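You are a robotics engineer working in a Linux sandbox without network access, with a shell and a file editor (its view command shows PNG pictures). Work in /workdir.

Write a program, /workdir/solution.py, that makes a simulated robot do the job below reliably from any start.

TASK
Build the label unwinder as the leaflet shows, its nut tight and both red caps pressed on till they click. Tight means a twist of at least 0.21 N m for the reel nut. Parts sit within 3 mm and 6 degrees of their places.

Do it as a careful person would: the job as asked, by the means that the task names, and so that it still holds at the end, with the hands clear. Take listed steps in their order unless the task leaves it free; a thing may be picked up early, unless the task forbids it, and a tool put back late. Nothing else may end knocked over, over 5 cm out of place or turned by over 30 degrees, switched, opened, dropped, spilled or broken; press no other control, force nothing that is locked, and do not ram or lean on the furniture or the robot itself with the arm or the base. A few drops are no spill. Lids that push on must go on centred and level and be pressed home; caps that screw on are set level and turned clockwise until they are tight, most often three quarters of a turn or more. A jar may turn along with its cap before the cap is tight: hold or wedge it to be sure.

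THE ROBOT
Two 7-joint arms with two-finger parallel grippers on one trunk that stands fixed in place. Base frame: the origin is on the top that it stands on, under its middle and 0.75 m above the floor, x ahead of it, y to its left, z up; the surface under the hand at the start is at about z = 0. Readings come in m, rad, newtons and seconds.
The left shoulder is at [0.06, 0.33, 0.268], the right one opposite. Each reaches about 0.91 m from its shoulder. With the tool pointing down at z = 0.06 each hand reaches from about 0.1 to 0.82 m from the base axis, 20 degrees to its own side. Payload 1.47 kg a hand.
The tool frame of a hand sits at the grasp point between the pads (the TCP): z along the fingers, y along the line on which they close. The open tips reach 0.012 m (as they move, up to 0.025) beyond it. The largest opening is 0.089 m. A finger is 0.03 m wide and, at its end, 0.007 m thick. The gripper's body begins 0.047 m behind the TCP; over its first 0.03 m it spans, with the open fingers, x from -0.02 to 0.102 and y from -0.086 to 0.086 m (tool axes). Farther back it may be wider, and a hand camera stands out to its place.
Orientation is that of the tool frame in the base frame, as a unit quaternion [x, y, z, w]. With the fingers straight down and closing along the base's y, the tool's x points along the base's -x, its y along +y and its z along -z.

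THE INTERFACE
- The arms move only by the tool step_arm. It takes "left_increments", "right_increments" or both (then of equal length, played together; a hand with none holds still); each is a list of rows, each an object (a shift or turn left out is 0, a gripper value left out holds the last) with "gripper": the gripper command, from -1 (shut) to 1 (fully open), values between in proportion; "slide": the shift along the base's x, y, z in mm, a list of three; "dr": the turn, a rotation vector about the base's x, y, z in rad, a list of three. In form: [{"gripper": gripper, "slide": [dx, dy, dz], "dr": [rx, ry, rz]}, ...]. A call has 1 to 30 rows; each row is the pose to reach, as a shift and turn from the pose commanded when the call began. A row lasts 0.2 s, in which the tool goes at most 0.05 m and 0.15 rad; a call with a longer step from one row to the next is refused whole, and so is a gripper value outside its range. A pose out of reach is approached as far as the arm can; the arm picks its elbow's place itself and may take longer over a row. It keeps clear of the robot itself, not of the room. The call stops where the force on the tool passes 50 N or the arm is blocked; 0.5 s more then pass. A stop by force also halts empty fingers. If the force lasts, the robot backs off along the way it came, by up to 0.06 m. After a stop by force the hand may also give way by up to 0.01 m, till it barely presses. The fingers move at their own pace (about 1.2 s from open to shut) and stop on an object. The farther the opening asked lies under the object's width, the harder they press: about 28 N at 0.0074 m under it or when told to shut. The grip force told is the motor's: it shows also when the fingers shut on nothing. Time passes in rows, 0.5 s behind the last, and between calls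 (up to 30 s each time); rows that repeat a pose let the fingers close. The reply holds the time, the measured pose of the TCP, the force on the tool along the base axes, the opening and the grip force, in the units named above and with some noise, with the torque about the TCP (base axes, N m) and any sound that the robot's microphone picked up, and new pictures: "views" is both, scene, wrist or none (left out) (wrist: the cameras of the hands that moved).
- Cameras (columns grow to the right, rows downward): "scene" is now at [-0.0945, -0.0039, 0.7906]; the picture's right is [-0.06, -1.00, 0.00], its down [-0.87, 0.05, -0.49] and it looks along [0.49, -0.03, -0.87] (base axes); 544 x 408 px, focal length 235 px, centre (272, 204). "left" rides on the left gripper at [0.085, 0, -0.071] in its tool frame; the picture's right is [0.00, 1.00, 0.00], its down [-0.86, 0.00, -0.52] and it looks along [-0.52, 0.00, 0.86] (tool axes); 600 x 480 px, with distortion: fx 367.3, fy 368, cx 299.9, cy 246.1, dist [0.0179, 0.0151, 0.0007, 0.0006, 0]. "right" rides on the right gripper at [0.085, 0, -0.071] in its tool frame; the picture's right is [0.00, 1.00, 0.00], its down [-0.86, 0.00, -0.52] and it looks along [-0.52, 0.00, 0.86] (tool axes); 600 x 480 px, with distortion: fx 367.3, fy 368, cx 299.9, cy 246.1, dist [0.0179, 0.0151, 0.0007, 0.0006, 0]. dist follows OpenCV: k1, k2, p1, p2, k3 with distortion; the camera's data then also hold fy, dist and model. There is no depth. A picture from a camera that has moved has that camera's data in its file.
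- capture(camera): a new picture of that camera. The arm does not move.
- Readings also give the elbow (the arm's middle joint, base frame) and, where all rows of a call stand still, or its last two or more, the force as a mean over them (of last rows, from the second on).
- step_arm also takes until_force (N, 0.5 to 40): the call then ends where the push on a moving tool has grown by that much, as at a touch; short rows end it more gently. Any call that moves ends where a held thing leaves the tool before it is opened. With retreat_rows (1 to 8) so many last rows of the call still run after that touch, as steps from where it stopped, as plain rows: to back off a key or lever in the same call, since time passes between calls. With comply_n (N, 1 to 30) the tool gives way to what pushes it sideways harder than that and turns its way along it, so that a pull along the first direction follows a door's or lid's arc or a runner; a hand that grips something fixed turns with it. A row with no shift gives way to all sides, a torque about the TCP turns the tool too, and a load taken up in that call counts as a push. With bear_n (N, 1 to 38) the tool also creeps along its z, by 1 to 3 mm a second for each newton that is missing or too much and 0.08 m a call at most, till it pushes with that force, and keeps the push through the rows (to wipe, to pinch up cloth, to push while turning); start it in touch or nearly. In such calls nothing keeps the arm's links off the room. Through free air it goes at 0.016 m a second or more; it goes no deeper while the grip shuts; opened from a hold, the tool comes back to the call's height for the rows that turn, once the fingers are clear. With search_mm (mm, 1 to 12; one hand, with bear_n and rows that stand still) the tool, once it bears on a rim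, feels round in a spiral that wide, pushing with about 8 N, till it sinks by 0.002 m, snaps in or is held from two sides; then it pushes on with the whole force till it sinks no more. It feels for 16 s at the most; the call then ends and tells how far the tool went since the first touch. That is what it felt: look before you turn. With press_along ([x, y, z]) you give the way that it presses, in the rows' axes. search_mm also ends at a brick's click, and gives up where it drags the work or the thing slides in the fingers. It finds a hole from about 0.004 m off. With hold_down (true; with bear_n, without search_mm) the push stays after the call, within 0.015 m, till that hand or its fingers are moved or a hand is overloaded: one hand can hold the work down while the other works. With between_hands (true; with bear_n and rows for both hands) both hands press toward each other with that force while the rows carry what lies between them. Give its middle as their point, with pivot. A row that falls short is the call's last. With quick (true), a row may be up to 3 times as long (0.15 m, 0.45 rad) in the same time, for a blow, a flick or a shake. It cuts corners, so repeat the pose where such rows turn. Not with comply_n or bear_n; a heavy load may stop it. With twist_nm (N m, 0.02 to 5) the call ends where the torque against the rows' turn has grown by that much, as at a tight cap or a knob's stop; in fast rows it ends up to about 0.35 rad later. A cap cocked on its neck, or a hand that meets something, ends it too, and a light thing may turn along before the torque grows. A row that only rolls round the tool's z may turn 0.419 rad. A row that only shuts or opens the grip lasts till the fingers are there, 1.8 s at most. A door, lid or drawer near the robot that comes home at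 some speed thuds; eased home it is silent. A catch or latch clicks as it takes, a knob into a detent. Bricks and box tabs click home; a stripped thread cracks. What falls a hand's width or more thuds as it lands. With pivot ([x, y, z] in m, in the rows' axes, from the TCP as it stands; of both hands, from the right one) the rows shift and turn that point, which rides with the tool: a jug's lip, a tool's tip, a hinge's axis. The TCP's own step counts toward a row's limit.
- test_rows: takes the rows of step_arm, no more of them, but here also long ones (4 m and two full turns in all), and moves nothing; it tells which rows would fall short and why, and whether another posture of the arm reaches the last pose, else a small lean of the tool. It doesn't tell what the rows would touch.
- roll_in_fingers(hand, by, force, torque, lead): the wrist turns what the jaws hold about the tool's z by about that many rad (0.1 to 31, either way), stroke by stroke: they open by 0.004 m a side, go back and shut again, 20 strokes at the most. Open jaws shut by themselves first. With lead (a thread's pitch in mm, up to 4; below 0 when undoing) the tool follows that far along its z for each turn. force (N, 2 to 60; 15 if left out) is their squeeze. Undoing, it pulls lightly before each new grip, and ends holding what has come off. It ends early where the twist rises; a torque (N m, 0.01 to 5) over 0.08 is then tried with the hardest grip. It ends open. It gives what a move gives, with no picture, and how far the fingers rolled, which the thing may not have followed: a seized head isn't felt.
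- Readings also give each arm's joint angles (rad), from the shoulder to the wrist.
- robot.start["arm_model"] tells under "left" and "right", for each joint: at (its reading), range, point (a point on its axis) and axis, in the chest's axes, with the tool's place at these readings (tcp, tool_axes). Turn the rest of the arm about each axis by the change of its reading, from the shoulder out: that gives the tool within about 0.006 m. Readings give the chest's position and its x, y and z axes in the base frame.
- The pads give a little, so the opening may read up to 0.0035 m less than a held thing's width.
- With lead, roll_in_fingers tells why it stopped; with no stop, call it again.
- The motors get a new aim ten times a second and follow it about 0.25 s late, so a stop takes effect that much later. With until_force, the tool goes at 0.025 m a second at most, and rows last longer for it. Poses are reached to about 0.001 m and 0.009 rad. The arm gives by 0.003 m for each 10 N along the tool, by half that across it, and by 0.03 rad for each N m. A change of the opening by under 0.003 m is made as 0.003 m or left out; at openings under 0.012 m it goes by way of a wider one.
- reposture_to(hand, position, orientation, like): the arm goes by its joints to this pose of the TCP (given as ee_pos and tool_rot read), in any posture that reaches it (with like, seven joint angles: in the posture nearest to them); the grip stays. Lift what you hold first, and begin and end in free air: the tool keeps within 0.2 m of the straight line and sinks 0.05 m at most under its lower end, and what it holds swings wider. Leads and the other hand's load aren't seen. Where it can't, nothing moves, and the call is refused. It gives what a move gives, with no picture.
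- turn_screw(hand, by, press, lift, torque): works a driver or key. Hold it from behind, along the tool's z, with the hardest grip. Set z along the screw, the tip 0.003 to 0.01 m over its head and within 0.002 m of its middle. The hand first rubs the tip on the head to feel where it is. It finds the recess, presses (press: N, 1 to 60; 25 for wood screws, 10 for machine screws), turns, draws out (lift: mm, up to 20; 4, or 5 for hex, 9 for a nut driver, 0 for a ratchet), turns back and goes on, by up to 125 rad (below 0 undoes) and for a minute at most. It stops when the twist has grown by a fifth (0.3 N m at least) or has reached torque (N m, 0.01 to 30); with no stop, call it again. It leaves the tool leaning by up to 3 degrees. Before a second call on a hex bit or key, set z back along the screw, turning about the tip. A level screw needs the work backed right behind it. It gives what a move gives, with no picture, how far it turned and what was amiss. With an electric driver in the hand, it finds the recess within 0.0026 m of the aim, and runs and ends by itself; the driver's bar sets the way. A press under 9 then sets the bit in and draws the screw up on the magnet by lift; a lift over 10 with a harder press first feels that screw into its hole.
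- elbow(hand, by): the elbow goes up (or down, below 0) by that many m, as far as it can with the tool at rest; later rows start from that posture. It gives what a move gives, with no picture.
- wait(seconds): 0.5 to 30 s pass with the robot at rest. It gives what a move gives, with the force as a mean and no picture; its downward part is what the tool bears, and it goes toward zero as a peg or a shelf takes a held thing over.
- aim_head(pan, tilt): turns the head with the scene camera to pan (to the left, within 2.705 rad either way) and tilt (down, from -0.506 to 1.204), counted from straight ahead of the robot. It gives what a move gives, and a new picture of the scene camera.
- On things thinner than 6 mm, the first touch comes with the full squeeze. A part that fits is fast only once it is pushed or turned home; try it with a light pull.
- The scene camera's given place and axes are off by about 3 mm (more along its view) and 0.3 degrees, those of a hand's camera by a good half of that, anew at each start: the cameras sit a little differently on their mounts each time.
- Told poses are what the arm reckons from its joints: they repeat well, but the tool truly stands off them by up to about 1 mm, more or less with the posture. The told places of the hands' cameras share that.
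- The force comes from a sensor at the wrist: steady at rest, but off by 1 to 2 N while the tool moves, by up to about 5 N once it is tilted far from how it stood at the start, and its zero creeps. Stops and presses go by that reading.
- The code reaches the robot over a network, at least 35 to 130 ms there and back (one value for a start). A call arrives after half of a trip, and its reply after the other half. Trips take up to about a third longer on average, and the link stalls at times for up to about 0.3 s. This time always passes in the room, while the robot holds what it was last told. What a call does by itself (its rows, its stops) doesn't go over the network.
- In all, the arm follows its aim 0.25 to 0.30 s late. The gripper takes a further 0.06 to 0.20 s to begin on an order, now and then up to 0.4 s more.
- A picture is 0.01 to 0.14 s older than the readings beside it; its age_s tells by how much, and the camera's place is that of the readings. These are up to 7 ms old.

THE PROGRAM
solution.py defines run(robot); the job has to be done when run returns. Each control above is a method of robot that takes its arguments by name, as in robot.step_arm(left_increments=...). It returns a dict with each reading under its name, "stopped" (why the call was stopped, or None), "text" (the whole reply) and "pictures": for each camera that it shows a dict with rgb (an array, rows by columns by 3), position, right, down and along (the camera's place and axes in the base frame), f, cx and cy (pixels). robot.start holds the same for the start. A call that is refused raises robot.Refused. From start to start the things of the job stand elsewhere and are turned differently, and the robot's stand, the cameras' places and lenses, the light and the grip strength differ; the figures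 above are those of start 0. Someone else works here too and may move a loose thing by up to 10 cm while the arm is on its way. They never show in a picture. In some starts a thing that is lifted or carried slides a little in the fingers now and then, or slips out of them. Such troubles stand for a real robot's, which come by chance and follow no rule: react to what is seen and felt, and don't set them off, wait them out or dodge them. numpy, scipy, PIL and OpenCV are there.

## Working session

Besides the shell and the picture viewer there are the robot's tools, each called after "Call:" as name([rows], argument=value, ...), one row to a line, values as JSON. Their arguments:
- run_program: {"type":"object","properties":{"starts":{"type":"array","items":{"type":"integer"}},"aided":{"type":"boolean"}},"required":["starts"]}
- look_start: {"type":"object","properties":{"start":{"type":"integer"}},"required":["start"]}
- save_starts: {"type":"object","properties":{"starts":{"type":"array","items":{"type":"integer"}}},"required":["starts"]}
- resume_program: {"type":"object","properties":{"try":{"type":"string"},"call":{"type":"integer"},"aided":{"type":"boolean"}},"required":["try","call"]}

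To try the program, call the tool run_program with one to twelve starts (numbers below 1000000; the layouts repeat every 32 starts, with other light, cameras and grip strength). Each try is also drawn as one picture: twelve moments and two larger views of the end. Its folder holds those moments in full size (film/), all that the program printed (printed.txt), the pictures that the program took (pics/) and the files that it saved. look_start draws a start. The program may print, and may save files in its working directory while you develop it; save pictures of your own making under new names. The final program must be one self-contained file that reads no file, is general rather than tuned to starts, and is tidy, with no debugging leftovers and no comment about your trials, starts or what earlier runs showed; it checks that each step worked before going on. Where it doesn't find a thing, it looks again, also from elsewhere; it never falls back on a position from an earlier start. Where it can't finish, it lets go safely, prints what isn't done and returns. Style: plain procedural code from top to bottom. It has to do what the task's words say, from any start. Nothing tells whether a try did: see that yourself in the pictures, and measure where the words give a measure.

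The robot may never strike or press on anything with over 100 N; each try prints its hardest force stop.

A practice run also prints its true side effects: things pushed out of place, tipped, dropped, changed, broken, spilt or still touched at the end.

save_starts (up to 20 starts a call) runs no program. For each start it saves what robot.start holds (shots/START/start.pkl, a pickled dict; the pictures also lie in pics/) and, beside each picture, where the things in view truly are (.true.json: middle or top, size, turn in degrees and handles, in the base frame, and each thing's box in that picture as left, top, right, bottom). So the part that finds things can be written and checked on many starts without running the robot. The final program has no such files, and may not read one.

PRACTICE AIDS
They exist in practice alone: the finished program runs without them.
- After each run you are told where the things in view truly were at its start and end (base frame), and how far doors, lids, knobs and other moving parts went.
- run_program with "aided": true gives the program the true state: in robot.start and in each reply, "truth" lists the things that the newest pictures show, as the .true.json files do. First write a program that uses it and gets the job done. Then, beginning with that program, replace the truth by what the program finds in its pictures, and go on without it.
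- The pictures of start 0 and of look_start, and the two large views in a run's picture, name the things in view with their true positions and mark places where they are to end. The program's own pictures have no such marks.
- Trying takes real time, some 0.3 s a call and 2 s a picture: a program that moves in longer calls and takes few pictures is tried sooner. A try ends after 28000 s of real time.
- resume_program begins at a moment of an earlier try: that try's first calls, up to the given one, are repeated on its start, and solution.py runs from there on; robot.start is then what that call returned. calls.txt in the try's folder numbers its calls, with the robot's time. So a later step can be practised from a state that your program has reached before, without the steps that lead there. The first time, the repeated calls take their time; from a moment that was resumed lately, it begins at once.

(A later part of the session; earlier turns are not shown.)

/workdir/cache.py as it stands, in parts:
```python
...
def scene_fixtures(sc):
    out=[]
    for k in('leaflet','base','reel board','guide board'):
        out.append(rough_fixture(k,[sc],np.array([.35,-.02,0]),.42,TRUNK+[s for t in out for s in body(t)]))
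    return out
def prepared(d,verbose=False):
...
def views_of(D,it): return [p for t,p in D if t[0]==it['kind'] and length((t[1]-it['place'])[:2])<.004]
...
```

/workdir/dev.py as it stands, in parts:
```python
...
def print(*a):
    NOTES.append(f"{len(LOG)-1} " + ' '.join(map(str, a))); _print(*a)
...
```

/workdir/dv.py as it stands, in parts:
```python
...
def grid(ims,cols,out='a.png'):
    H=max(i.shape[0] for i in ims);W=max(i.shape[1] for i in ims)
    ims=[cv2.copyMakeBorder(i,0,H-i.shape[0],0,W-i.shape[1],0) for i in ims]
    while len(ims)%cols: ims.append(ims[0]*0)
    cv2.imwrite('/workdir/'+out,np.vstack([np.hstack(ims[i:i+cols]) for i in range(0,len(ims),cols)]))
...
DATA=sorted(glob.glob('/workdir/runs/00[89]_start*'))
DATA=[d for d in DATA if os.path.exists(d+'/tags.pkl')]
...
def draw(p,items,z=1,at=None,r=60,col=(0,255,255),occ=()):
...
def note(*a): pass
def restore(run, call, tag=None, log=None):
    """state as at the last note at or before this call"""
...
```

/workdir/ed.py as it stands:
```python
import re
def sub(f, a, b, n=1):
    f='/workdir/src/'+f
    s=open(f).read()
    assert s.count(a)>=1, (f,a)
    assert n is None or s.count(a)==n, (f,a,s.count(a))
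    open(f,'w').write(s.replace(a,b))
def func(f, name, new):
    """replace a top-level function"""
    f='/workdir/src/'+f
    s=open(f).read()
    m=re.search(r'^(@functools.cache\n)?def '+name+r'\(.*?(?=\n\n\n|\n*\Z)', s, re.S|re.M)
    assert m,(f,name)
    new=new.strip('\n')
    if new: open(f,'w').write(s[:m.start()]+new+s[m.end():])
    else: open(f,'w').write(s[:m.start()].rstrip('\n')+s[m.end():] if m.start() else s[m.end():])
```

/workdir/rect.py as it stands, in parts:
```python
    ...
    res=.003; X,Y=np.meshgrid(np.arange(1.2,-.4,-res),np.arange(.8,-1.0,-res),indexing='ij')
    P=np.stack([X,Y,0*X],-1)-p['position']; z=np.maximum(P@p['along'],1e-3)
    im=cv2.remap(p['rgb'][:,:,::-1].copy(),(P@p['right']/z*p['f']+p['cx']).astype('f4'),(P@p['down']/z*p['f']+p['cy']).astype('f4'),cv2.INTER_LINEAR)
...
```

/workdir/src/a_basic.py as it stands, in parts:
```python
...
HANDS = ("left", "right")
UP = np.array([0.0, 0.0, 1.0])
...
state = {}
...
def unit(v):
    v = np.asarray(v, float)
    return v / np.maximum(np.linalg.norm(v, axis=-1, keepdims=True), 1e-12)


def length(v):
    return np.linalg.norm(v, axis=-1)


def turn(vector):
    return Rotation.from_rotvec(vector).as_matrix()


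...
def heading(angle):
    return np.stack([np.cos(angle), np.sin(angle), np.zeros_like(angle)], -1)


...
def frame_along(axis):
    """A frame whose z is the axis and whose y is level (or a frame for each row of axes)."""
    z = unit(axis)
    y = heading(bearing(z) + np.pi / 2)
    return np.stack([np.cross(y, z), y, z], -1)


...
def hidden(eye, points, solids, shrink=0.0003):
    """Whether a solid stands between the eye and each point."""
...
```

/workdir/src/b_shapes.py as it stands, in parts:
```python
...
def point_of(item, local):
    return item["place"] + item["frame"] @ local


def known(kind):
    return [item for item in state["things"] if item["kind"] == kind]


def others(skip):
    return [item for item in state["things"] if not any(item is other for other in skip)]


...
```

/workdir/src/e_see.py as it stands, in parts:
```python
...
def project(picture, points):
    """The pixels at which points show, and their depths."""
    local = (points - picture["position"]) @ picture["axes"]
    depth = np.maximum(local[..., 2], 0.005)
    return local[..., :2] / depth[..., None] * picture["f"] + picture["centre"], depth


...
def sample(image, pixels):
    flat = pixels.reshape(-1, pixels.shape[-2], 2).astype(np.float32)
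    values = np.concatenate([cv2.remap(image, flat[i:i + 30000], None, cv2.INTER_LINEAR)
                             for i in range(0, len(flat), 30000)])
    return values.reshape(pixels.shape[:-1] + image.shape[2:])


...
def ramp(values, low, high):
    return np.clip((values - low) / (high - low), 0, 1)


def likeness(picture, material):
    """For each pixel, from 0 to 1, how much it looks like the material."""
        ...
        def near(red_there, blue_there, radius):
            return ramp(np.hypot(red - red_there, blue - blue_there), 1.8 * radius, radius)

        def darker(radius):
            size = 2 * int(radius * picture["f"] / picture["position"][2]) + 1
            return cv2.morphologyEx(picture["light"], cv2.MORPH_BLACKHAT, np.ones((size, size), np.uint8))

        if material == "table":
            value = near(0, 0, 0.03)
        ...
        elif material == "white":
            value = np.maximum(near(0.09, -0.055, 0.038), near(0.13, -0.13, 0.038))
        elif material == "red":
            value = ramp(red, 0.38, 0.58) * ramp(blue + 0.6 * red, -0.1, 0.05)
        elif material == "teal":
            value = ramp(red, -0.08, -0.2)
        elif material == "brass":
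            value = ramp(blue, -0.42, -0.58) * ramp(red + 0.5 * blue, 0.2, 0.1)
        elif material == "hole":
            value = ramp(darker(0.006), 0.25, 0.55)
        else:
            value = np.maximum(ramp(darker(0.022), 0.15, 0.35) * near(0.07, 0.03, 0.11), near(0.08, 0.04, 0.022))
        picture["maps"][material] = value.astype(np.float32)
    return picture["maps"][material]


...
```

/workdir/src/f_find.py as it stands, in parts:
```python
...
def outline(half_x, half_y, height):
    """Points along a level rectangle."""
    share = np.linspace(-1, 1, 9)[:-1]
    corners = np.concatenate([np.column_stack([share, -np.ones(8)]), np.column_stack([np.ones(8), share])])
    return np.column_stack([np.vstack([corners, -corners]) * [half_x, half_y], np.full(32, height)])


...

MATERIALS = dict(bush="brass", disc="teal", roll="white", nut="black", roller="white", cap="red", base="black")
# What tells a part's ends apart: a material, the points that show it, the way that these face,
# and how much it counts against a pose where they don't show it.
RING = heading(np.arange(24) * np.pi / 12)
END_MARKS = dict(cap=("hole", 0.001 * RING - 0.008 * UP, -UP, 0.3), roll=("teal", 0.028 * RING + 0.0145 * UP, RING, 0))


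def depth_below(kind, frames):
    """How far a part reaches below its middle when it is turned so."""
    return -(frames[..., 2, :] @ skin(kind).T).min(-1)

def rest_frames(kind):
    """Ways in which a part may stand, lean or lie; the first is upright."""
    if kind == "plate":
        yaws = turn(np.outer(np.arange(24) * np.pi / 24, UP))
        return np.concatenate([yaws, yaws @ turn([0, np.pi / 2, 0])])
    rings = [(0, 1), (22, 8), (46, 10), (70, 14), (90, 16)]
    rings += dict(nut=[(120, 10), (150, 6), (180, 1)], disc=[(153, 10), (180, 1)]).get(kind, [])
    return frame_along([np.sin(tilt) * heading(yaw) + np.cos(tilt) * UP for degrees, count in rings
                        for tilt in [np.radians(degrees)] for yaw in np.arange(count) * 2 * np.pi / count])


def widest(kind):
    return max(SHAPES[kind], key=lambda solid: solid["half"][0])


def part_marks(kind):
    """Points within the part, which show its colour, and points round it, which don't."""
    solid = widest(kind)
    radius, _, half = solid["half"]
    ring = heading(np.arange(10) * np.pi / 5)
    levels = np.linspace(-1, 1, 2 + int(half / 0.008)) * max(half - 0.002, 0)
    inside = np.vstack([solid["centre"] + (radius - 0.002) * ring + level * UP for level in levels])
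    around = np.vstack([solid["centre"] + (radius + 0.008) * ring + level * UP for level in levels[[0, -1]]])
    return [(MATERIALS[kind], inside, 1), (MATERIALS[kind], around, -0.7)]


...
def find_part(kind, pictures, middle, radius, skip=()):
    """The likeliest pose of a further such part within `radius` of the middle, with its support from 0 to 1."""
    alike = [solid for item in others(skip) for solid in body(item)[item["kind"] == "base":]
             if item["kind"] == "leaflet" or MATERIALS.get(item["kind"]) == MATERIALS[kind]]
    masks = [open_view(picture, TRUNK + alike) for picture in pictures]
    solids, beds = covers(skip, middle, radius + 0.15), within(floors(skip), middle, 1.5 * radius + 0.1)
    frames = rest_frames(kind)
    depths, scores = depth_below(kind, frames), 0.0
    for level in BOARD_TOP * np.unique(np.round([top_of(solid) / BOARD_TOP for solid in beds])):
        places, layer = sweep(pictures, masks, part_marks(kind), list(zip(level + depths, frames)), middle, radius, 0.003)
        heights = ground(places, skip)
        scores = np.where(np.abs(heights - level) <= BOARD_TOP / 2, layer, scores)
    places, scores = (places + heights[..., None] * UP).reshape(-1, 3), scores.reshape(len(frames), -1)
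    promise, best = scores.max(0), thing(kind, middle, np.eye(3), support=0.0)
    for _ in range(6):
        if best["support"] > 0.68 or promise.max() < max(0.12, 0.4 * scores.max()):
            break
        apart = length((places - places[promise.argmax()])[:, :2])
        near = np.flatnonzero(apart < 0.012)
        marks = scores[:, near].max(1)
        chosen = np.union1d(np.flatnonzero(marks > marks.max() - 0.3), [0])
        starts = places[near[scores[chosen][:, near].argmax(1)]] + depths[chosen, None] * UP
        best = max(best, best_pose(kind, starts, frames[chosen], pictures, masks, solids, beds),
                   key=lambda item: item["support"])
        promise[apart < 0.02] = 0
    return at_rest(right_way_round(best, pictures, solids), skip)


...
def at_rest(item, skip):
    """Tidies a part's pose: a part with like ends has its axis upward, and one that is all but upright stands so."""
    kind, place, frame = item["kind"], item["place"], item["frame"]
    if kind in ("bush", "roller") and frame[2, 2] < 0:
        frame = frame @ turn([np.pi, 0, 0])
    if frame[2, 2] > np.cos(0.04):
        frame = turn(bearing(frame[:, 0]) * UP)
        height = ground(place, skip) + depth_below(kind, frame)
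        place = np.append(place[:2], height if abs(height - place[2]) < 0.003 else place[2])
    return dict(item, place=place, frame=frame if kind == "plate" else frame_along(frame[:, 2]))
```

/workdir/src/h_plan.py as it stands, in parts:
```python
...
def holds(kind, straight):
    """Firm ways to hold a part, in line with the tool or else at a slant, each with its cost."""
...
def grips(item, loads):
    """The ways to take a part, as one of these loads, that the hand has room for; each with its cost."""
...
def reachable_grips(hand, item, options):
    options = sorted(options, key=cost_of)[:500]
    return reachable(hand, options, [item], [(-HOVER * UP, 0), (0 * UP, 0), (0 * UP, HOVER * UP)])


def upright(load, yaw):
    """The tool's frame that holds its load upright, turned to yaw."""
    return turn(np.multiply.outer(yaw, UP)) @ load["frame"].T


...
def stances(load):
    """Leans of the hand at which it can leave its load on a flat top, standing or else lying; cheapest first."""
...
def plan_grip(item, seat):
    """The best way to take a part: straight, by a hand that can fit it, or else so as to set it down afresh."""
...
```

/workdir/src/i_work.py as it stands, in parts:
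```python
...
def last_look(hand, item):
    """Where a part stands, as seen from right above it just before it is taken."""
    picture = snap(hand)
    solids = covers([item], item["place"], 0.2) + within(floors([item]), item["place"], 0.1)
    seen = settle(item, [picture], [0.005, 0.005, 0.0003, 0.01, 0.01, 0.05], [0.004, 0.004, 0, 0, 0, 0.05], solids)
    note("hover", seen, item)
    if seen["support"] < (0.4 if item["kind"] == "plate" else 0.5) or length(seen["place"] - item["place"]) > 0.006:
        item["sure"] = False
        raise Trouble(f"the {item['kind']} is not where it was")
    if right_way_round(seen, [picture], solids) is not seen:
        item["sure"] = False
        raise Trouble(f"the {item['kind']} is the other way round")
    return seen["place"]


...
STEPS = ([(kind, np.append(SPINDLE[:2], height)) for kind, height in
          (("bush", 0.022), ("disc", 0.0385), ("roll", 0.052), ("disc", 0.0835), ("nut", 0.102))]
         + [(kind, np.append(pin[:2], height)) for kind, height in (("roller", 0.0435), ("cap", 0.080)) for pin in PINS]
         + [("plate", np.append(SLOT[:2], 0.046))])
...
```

View /workdir/a.png

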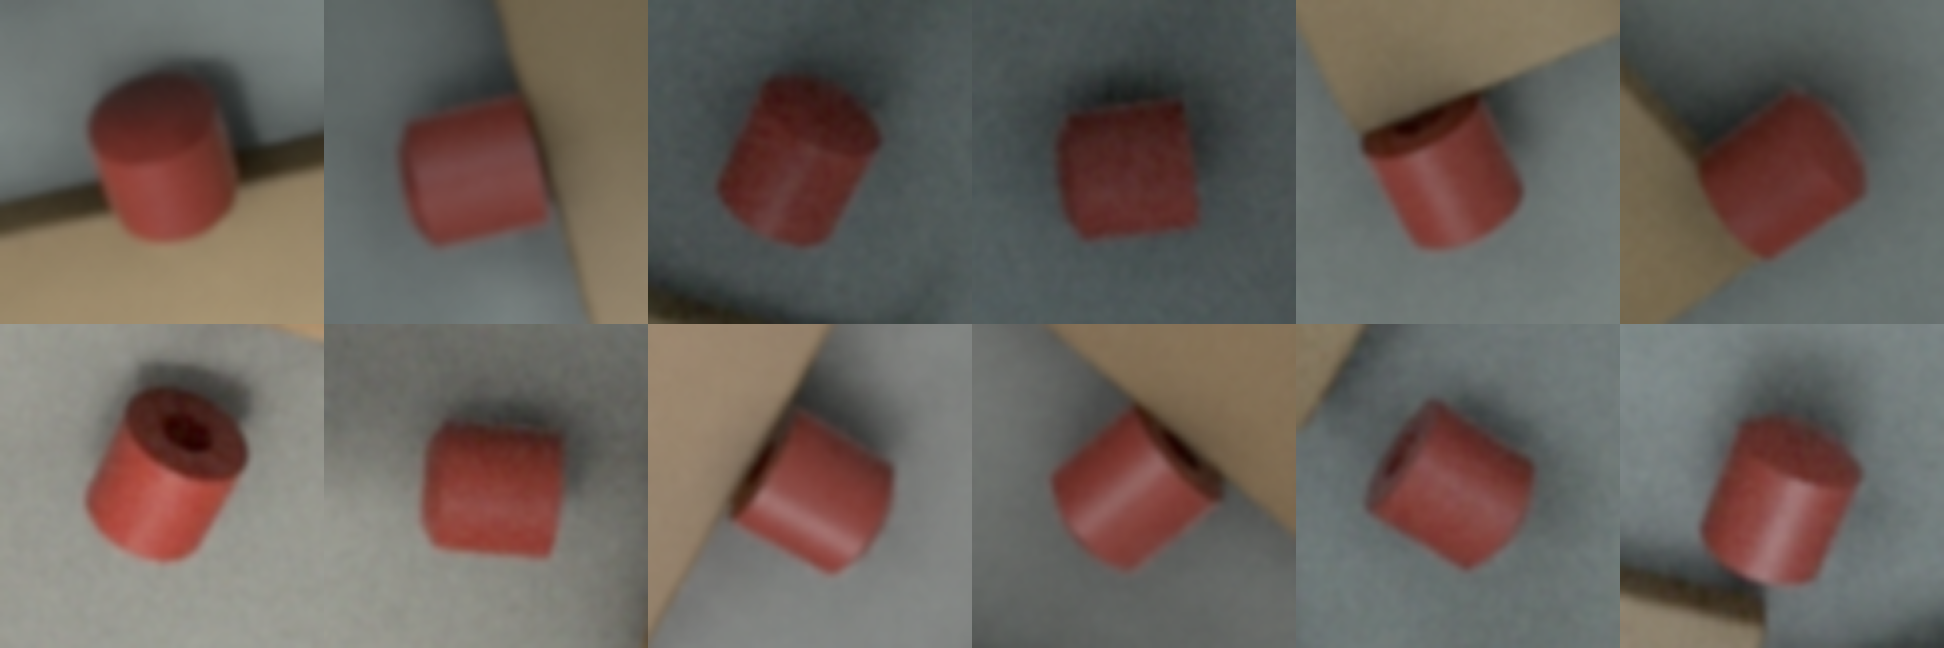

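```bash
cd /workdir && export OMP_NUM_THREADS=1 OPENBLAS_NUM_THREADS=1 && cat > u1.py <<'E'
from cache import *
def rep(tag,it,P):
    for p in P:
        o=[]
        for pose in (it,dict(it,place=point_of(it,2*widest('cap')['centre']),frame=it['frame']@turn([np.pi,0,0]))):
            f=float(unit(p['position']-pose['place'])@-pose['frame'][:,2])
            if f<.1: continue
            v=[sample(p['light'],project(p,pose['place']+(r*RING-.008*UP)@pose['frame'].T)[0]) for r in (.001,.005,.006)]
            o.append(f"face {f:.2f} c5 {v[1].mean()-v[0].mean():.2f} c6 {v[2].mean()-v[0].mean():.2f} med {np.median(v[1])-v[0].mean():.2f}")
        if o: print(tag,f"{it['support']:.2f} d={length(p['position']-it['place']):.2f}",*o)
log,pic=restore('020_start57',25)
it=known('cap')[1]; rep('57',it,[pic(i) for i in (22,25)])
for d in DATA:
    D,th,F=prepared(d); state['things']=list(F)
    for b in F[2:]:
        tr=[t for t in th if t['kind']==b['kind']]
        if tr: b.update(place=tr[0]['place'],frame=tr[0]['frame'])
    for t in th:
        if t['kind']=='cap' and (t['tilt']>30 or d[-1] in '05'):
            for nm,P in (('W',[p for g,p in D if g[0]=='guide board']),('C',views_of(D,t))):
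                if P: rep(d[-2:]+nm+str(t['tilt']),find_part('cap',P,t['place'],.02),P)
E
python3 u1.py
```

```text
57 0.73 d=0.18 face 0.68 c5 0.03 c6 0.07 med -0.00
t0W0 0.91 d=0.36 face 0.82 c5 -0.13 c6 -0.13 med -0.15
t0W0 0.91 d=0.34 face 0.88 c5 -0.06 c6 -0.09 med -0.06
t0C0 0.88 d=0.18 face 0.88 c5 -0.15 c6 -0.23 med -0.14
t0C0 0.88 d=0.18 face 0.88 c5 -0.25 c6 -0.31 med -0.26
t0W0 0.94 d=0.34 face 0.89 c5 -0.11 c6 -0.14 med -0.14
t0W0 0.94 d=0.35 face 0.86 c5 -0.12 c6 -0.13 med -0.11
t0C0 0.82 d=0.18 face 0.88 c5 -0.29 c6 -0.36 med -0.28
t0C0 0.82 d=0.18 face 0.88 c5 -0.09 c6 -0.14 med -0.12
26W87 0.83 d=0.36 face 0.49 c5 0.33 c6 0.47 med 0.33
26C87 0.78 d=0.18 face 0.48 c5 0.11 c6 0.16 med 0.10
48W90 0.68 d=0.28 face 0.33 c5 0.04 c6 0.07 med 0.07
48W90 0.68 d=0.33 face 0.22 c5 0.04 c6 0.07 med 0.06
48C90 0.71 d=0.18 face 0.44 c5 0.58 c6 0.68 med 0.28
48C90 0.71 d=0.18 face 0.34 c5 0.02 c6 0.05 med 0.05
75W0 0.89 d=0.31 face 0.98 c5 -0.12 c6 -0.15 med -0.18
75W0 0.89 d=0.37 face 0.81 c5 -0.14 c6 -0.13 med -0.13
75C0 0.89 d=0.18 face 0.88 c5 0.01 c6 -0.01 med 0.00
75C0 0.89 d=0.18 face 0.88 c5 -0.23 c6 -0.25 med -0.23
75W0 0.93 d=0.34 face 0.88 c5 -0.00 c6 0.01 med -0.06
75W0 0.93 d=0.30 face 1.00 c5 -0.15 c6 -0.19 med -0.20
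75C0 0.87 d=0.18 face 0.88 c5 -0.06 c6 -0.09 med -0.08
75C0 0.87 d=0.18 face 0.88 c5 -0.17 c6 -0.21 med -0.20
76W90 0.88 d=0.37 face 0.53 c5 0.72 c6 0.89 med 0.75
76W90 0.88 d=0.37 face 0.29 c5 0.35 c6 0.44 med 0.24
76C90 0.75 d=0.18 face 0.62 c5 1.02 c6 1.06 med 1.07
85W0 0.92 d=0.33 face 0.93 c5 -0.09 c6 -0.12 med -0.12
85W0 0.92 d=0.32 face 0.95 c5 -0.13 c6 -0.18 med -0.13
85C0 0.91 d=0.18 face 0.88 c5 -0.00 c6 -0.01 med -0.04
85C0 0.91 d=0.18 face 0.87 c5 -0.09 c6 -0.15 med -0.19
85W0 0.88 d=0.33 face 0.90 c5 -0.08 c6 -0.10 med -0.12
85W0 0.88 d=0.31 face 0.95 c5 -0.08 c6 -0.15 med -0.10
85C0 0.89 d=0.18 face 0.88 c5 -0.01 c6 -0.04 med -0.09
85C0 0.89 d=0.18 face 0.87 c5 -0.32 c6 -0.41 med -0.32
89W88 0.70 d=0.36 face 0.51 c5 0.19 c6 0.30 med 0.04
89C88 0.70 d=0.18 face 0.21 c5 0.37 c6 0.47 med 0.37
89C88 0.70 d=0.18 face 0.29 c5 0.58 c6 0.70 med 0.56
92W90 0.86 d=0.31 face 0.20 c5 0.10 c6 0.14 med 0.11
92W90 0.86 d=0.37 face 0.54 c5 0.25 c6 0.41 med 0.26
92C90 0.77 d=0.18 face 0.27 c5 0.35 c6 0.42 med 0.34
92C90 0.77 d=0.18 face 0.45 c5 0.06 c6 0.11 med 0.07
95W0 0.89 d=0.32 face 0.93 c5 -0.12 c6 -0.17 med -0.11
95W0 0.89 d=0.31 face 0.96 c5 -0.11 c6 -0.17 med -0.12
95C0 0.90 d=0.18 face 0.89 c5 -0.26 c6 -0.34 med -0.26
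95C0 0.90 d=0.18 face 0.88 c5 0.02 c6 -0.00 med -0.02
95W0 0.90 d=0.30 face 1.00 c5 -0.09 c6 -0.16 med -0.14
95W0 0.90 d=0.33 face 0.90 c5 -0.11 c6 -0.17 med -0.12
95C0 0.86 d=0.18 face 0.89 c5 -0.03 c6 -0.07 med -0.08
95C0 0.86 d=0.18 face 0.89 c5 -0.05 c6 -0.09 med -0.09
```

```bash
cd /workdir && export OMP_NUM_THREADS=1 OPENBLAS_NUM_THREADS=1 && python3 - <<'E'
from ed import *
sub('e_see.py','''        elif material == "hole":
            value = ramp(darker(0.006), 0.25, 0.55)
        else:
            value = np.maximum(ramp(darker(0.022), 0.15, 0.35) * near(0.07, 0.03, 0.11), near(0.08, 0.04, 0.022))
''','''        elif material == "shade":
            value = -picture["light"]
        else:
            size = 2 * int(0.022 * picture["f"] / picture["position"][2]) + 1
            darker = cv2.morphologyEx(picture["light"], cv2.MORPH_BLACKHAT, np.ones((size, size), np.uint8))
            value = np.maximum(ramp(darker, 0.15, 0.35) * near(0.07, 0.03, 0.11), near(0.08, 0.04, 0.022))
''')
sub('e_see.py','''        def darker(radius):
            size = 2 * int(radius * picture["f"] / picture["position"][2]) + 1
            return cv2.morphologyEx(picture["light"], cv2.MORPH_BLACKHAT, np.ones((size, size), np.uint8))

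''','')
sub('f_find.py','''# What tells a part's ends apart: a material, the points that show it, the way that these face,
# and how much it counts against a pose where they don't show it.
RING = heading(np.arange(24) * np.pi / 12)
END_MARKS = dict(cap=("hole", 0.001 * RING - 0.008 * UP, -UP, 0.3), roll=("teal", 0.028 * RING + 0.0145 * UP, RING, 0))
''','''RING = heading(np.arange(24) * np.pi / 12)
# What tells a part's ends apart, the cap's bore and the roll's stripe: a material, points that show it,
# points beside them that don't, the way that they face, and the least difference between the two.
END_MARKS = dict(cap=("shade", 0.001 * RING - 0.008 * UP, 0.005 * RING - 0.008 * UP, -UP, 0.17),
                 roll=("teal", 0.028 * RING + 0.0145 * UP, 0.028 * RING, RING, 0.0))
''')
func('f_find.py','right_way_round','''
def right_way_round(item, pictures, solids, doubt=0.7):
    """Turns a part end for end if the pictures show its mark at the other end."""
    if item["kind"] not in END_MARKS:
        return item
    material, marked, plain, normals, least = END_MARKS[item["kind"]]
    flipped = dict(item, place=point_of(item, 2 * widest(item["kind"])["centre"]),
                   frame=item["frame"] @ turn([np.pi, 0, 0]))

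    def evidence(pose):
        spots, total = pose["place"] + np.array([marked, plain]) @ pose["frame"].T, 0.0
        for picture in pictures:
            pixels, eye = project(picture, spots)[0], picture["position"]
            facing = np.sum(unit(eye - spots[0]) * (normals @ pose["frame"].T), 1)
            weights = ramp(facing, 0.15, 0.5) * sample(picture["clear"], pixels)[0] * ~hidden(eye, spots[0], solids)
            shown = sample(likeness(picture, material), pixels)
            total += weights @ (shown[0] - shown[1] - least)
        return total

    note("ends", item["kind"], evidence(item), evidence(flipped))
    return flipped if evidence(flipped) > evidence(item) + doubt else item
''')
sub('i_work.py','right_way_round(seen, [picture], solids) is','right_way_round(seen, [picture], solids, 4) is')
E
cat > u2.py <<'E'
from dv import *
log,pic=restore('020_start63',220)
it=[t for t in known('nut')][0]; print(it)
for kind in ('nut','cap'):
  it['kind']=kind
  for place in (it['place'].copy(),np.array([.25,-.3,.008])):
    it['place']=place
    L=holds(kind,False)
    import collections
    print(kind,place,'holds',collections.Counter(round(np.degrees(l['slant'])) for l in L))
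    L2=[l for l in L if stances(l)]
    print(' stances',collections.Counter(round(np.degrees(l['slant'])) for l in L2))
    print(' grips any',collections.Counter(round(np.degrees(g['load']['slant'])) for g in grips(it,L)))
    print(' grips',collections.Counter(round(np.degrees(g['load']['slant'])) for g in grips(it,L2)))
E
python3 u2.py
```

```text
{'kind': 'nut', 'place': array([ 0.2888, -0.1834,  0.0259]), 'frame': array([[ 0.832 ,  0.2057,  0.5153],
       [-0.1748,  0.9786, -0.1083],
       [-0.5266,  0.    ,  0.8501]]), 'support': 0.5647466286397833, 'sure': False}
nut [ 0.2888 -0.1834  0.0259] holds Counter({20: 25, 35: 25, 45: 25, 55: 25, 65: 25, 75: 25, 90: 25, 110: 25, 135: 25, 160: 25, 180: 25, -20: 25, -35: 25, -45: 25, -55: 25, -65: 25, -75: 25, -90: 25, -110: 25, -135: 25, -160: 25, -180: 25})
 stances Counter({45: 21, -20: 21, -35: 21, -45: 21, 20: 20, 35: 20, 55: 20, 65: 20, 75: 20, 90: 20, 110: 20, -55: 20, -65: 20, -75: 20, -90: 20, -110: 20, 135: 19, -135: 18, 160: 13})
 grips any Counter()
 grips Counter()
nut [ 0.25  -0.3    0.008] holds Counter({20: 25, 35: 25, 45: 25, 55: 25, 65: 25, 75: 25, 90: 25, 110: 25, 135: 25, 160: 25, 180: 25, -20: 25, -35: 25, -45: 25, -55: 25, -65: 25, -75: 25, -90: 25, -110: 25, -135: 25, -160: 25, -180: 25})
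 stances Counter({45: 21, -20: 21, -35: 21, -45: 21, 20: 20, 35: 20, 55: 20, 65: 20, 75: 20, 90: 20, 110: 20, -55: 20, -65: 20, -75: 20, -90: 20, -110: 20, 135: 19, -135: 18, 160: 13})
 grips any Counter({-35: 105, 35: 105, 20: 69, -20: 63, 45: 54, -45: 45, 55: 3, 65: 3, -55: 3, -65: 3})
 grips Counter({-35: 105, 35: 105, 20: 69, -20: 63, 45: 54, -45: 45, 55: 3, 65: 3, -55: 3, -65: 3})
cap [ 0.25  -0.3    0.008] holds Counter({20: 25, 35: 25, 45: 25, 55: 25, 65: 25, 75: 25, 90: 25, 110: 25, 135: 25, 160: 25, 180: 25, -20: 25, -35: 25, -45: 25, -55: 25, -65: 25, -75: 25, -90: 25, -110: 25, -135: 25, -160: 25, -180: 25})
 stances Counter({75: 20, 110: 20, -75: 20, -110: 20, 20: 15, 45: 15, 65: 15, 90: 15, -20: 15, -45: 15, -65: 15, -90: 15, 35: 14, 55: 14, -35: 14, -55: 14, 135: 10, -135: 9, 160: 5})
 grips any Counter({-35: 42, 35: 42, -20: 12, -45: 12, 20: 12, 45: 12})
 grips Counter({-35: 42, 35: 42, -20: 12, -45: 12, 20: 12, 45: 12})
cap [ 0.25  -0.3    0.008] holds Counter({20: 25, 35: 25, 45: 25, 55: 25, 65: 25, 75: 25, 90: 25, 110: 25, 135: 25, 160: 25, 180: 25, -20: 25, -35: 25, -45: 25, -55: 25, -65: 25, -75: 25, -90: 25, -110: 25, -135: 25, -160: 25, -180: 25})
 stances Counter({75: 20, 110: 20, -75: 20, -110: 20, 20: 15, 45: 15, 65: 15, 90: 15, -20: 15, -45: 15, -65: 15, -90: 15, 35: 14, 55: 14, -35: 14, -55: 14, 135: 10, -135: 9, 160: 5})
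 grips any Counter({-35: 42, 35: 42, -20: 12, -45: 12, 20: 12, 45: 12})
 grips Counter({-35: 42, 35: 42, -20: 12, -45: 12, 20: 12, 45: 12})
```

```bash
cd /workdir && export OMP_NUM_THREADS=1 OPENBLAS_NUM_THREADS=1 && cat > u2.py <<'E'
from dv import *
import collections
log,pic=restore('020_start63',220)
it=[t for t in known('nut')][0]; it['frame']=frame_along([0.001,0,-1])
C=lambda L:dict(collections.Counter(round(np.degrees(l.get('load',l)['slant'])) for l in L))
for kind,seat in (STEPS[4],STEPS[7]):
  it['kind']=kind
  for place in (np.array([.2924,-.1832,.024]),np.array([.25,-.3,.008]),np.array([.25,-.3,.006])):
    it['place']=place
    L=holds(kind,False)
    L2=[l for l in L if stances(l)]
    print(kind,place,' grips any',C(grips(it,L)))
    G=grips(it,L2);print(' grips',C(G),[len(reachable_grips(h,it,G)) for h in HANDS])
    g=plan_grip(it,seat); print(g and (g['hand'],g['cost'],g['load']['slant']))
grid([draw(pic(218),[],2,[.29,-.18,.02],150),draw(pic(220),[],2,[.29,-.18,.02],150)],2)
E
python3 u2.py
```

```text
nut [ 0.2924 -0.1832  0.024 ]  grips any {180: 15, -180: 15}
 grips {} [0, 0]
None
nut [ 0.25  -0.3    0.008]  grips any {180: 360, -180: 360}
 grips {} [0, 0]
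None
nut [ 0.25  -0.3    0.006]  grips any {}
 grips {} [0, 0]
None
cap [ 0.2924 -0.1832  0.024 ]  grips any {180: 41, -180: 41}
 grips {} [0, 0]
None
cap [ 0.25  -0.3    0.008]  grips any {180: 1080, -135: 108, -160: 280, -180: 1080, 160: 255}
 grips {} [0, 0]
None
cap [ 0.25  -0.3    0.006]  grips any {180: 720, -160: 60, -180: 720, 160: 57}
 grips {} [0, 0]
NoneTraceback (most recent call last):
  File "/workdir/u2.py", line 15, in <module>
    grid([draw(pic(218),[],2,[.29,-.18,.02],150),draw(pic(220),[],2,[.29,-.18,.02],150)],2)
               ~~~^^^^^
  File "/workdir/dv.py", line 68, in pic
    keep=state.get('reading'); state['reading']=rd(i); (c,p),=log[i][2]['pictures'].items(); q=develop(c,p); state['reading']=keep; return q
                                                       ^^^^^^
ValueError: not enough values to unpack (expected 1, got 0)
```

View /workdir/a.png

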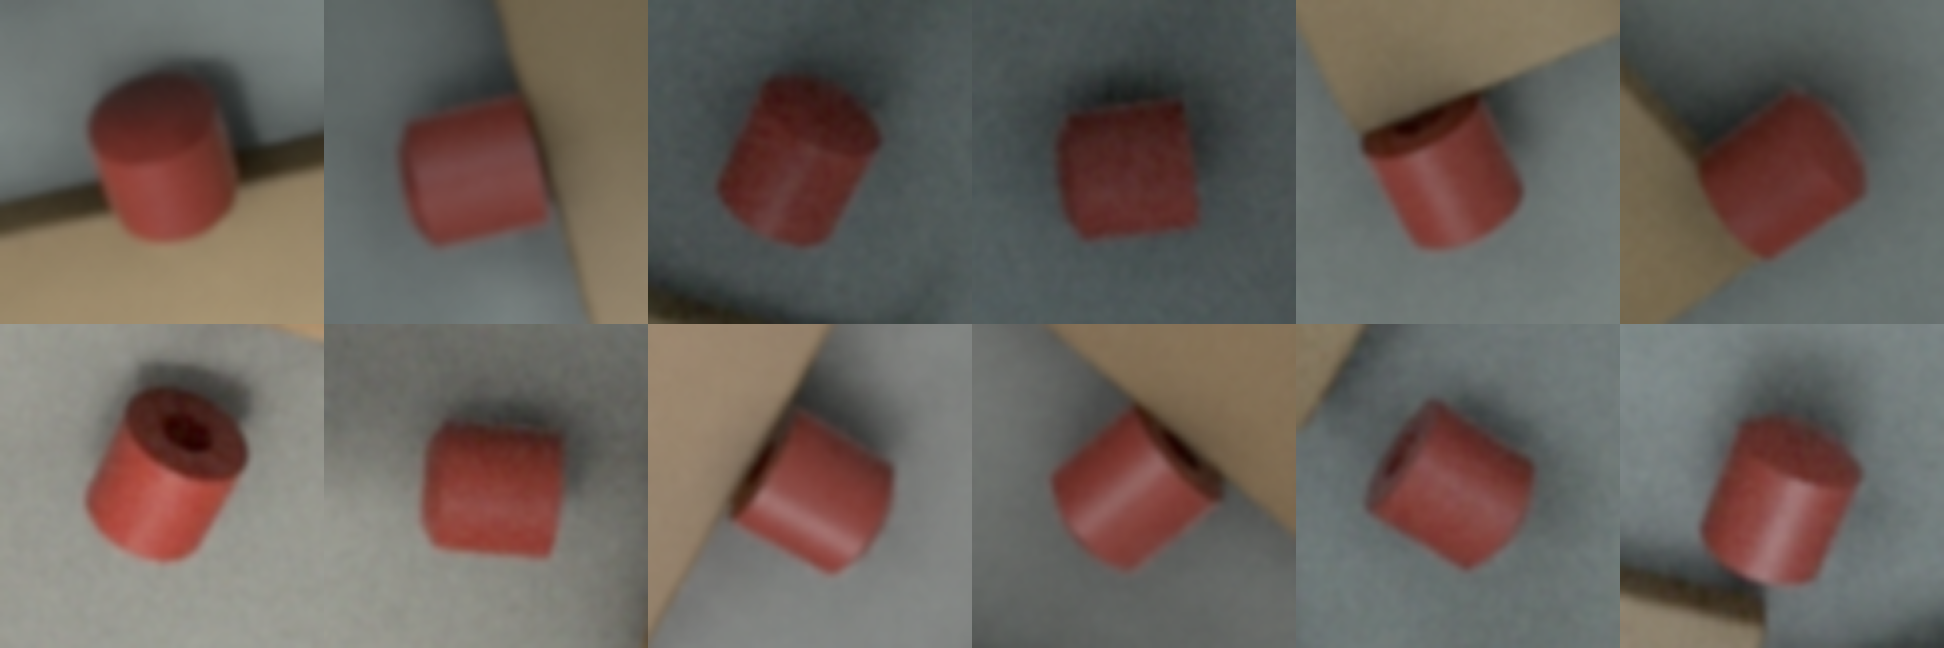

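```bash
cd /workdir && export OMP_NUM_THREADS=1 OPENBLAS_NUM_THREADS=1 && cat > u3.py <<'E'
from dv import *
ims=[]
for run,a,b in (('020_start33',30,41),('020_start45',29,40),('020_start63',29,40)):
    log,pic=restore(run,b)
    C=[i for i in range(a+1,b+1) if log[i][0]=='capture' and log[i][1]['camera']!='scene']
    T=[t for i in C for t in log[i][2]['truth'] if t['name']=='peel plate'][-1]; print(run,C,T)
    for i in C[:5]: ims.append(draw(pic(i),[],2,T['centre'],90))
grid(ims,5)
E
python3 u3.py
```

```text
020_start33 [33, 35, 37, 39, 41] {'name': 'peel plate', 'centre': [0.561, -0.214, 0.019], 'size': [0.004, 0.044, 0.06], 'yaw': -133.0, 'tilt': 90, 'foot_top_z': [0.008, 0.03]}
020_start45 [32, 34, 36, 38, 40] {'name': 'peel plate', 'centre': [0.332, -0.358, 0.03], 'size': [0.004, 0.044, 0.06], 'yaw': -90.0, 'tilt': 90, 'foot_top_z': [0.008, 0.052]}
020_start63 [32, 34, 36, 38, 40] {'name': 'peel plate', 'centre': [0.518, -0.312, 0.019], 'size': [0.004, 0.044, 0.06], 'yaw': 55.0, 'tilt': 90, 'foot_top_z': [0.008, 0.03]}
```

View /workdir/a.png

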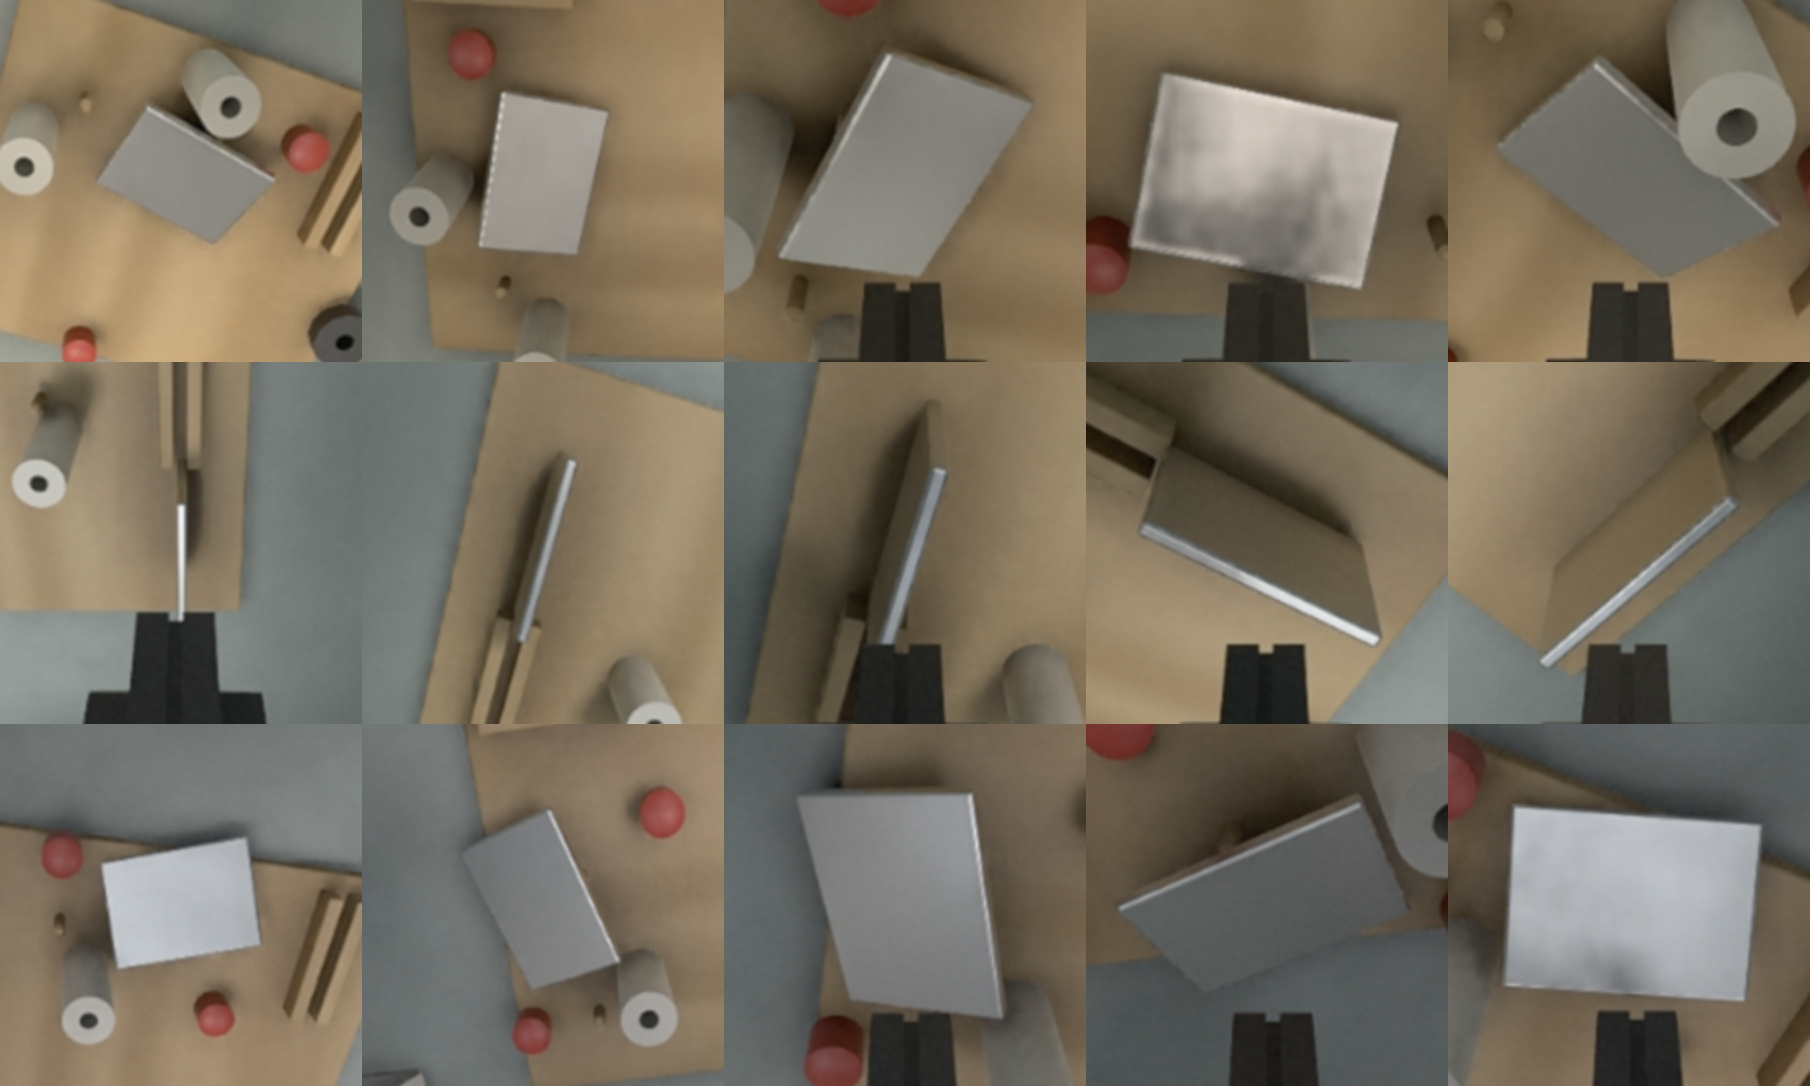

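```bash
cd /workdir && export OMP_NUM_THREADS=1 OPENBLAS_NUM_THREADS=1 && python3 - <<'E'
from ed import *
sub('e_see.py','''        elif material == "shade":
''','''        elif material == "edge":
            steps = length(cv2.morphologyEx(np.log(picture["rgb"] + 20), cv2.MORPH_GRADIENT, np.ones((5, 5), np.uint8)))
            value = ramp(cv2.GaussianBlur(steps - np.median(steps), (0, 0), 1.2), 0.02, 0.16)
        elif material == "shade":
''')
sub('f_find.py','''MATERIALS = dict(bush="brass", disc="teal", roll="white", nut="black", roller="white", cap="red", base="black")
''','''# The plate is a mirror without a colour of its own, and is known by its edges.
MATERIALS = dict(bush="brass", disc="teal", roll="white", nut="black", roller="white", cap="red", plate="edge",
                 base="black")
LIKE_ENDS = ("bush", "roller", "plate")
''')
func('f_find.py','rest_frames','''
def rest_frames(kind):
    """Ways in which a part may stand, lean or lie; the first is upright."""
    if kind == "plate":
        return np.array([turn(yaw * UP) @ turn([0, np.radians(tilt), 0]) @ turn([edgewise, 0, 0])
                         for edgewise in (0, np.pi / 2) for tilt in (0, 40, 65, 90)[:3 if edgewise else 4]
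                         for yaw in np.radians(np.arange(0, 360 if tilt % 90 else 180, 10))])
    rings = [(0, 1), (22, 8), (46, 10), (70, 14), (90, 16)]
    rings += dict(nut=[(120, 10), (150, 6), (180, 1)], disc=[(153, 10), (180, 1)]).get(kind, [])
    return frame_along([np.sin(tilt) * heading(yaw) + np.cos(tilt) * UP for degrees, count in rings
                        for tilt in [np.radians(degrees)] for yaw in np.arange(count) * 2 * np.pi / count])
''')
sub('f_find.py','''    solid = widest(kind)
    radius, _, half = solid["half"]
    ring =''','''    solid = widest(kind)
    _, radius, half = solid["half"]
    if kind == "plate":
        rim = np.roll(outline(radius, half, 0), 1, 1)
        return [("edge", rim, 1), ("edge", np.vstack([0.65 * rim[::2], 1.35 * rim[::2]]), -0.7)]
    ring =''')
sub('f_find.py','''        chosen = np.union1d(np.flatnonzero(marks > marks.max() - 0.3), [0])
''','''        chosen = np.union1d(np.argsort(-marks)[:min(60, np.sum(marks > marks.max() - 0.3))], [0])
''')
sub('f_find.py','''    if kind in ("bush", "roller") and frame[2, 2] < 0:''','''    if kind in LIKE_ENDS and frame[2, 2] < 0:''')
E
cat > u3.py <<'E'
from dv import *
import time
ims=[]
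for run,a,b in (('020_start33',30,41),('020_start45',29,40),('020_start63',29,40)):
    log,pic=restore(run,b-1)
    state['things']=others(known('plate'))
    C=[i for i in range(a+1,b+1) if log[i][0]=='capture' and log[i][1]['camera']!='scene']
    T=[t for i in C for t in log[i][2]['truth'] if t['name']=='peel plate'][-1]; c=np.array(T['centre'])
    for P,r in ((C[:2],.19),(C[2:4],.03),(C[3:5],.03)):
        P=[pic(i) for i in P]; t0=time.time()
        it=find_part('plate',P,c+[.01,-.01,0],r); print(run,r,f"{it['support']:.2f}",(it['place']-c)*1000,it['frame'][2],f"{time.time()-t0:.1f}s")
        ims+=[draw(p,[it],2,c,75) for p in P]
grid(ims,6)
E
python3 u3.py
```

```text
020_start33 0.19 0.62 [ 1.3175  0.0573 -2.5501] [-0.9161  0.4003  0.025 ] 5.3s
020_start33 0.03 0.83 [ 0.6911  1.1475 -2.1578] [-0.9159 -0.4013  0.0026] 0.3s
020_start33 0.03 0.78 [ 1.6233  0.3968 -1.5563] [-0.9152  0.4029  0.0038] 0.6s
020_start45 0.19 0.63 [44.4932 -0.2351 15.3228] [-0.0082 -0.1199  0.9928] 5.5s
020_start45 0.03 0.68 [ 0.8116 -0.2378 -0.5882] [0.0007 1.     0.0006] 4.3s
020_start45 0.03 0.65 [ 0.9456 -0.2811 -0.7537] [0.0059 1.     0.0015] 3.7s
020_start63 0.19 0.74 [-0.4455  0.3924 -2.8334] [-0.9115  0.4038  0.0779] 1.1s
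020_start63 0.03 0.71 [-0.494   1.3783 -1.4142] [-0.9119 -0.4104  0.0089] 0.7s
020_start63 0.03 0.76 [-0.3007  0.2185 -0.9221] [-0.9158  0.4017  0.0027] 0.9s
```

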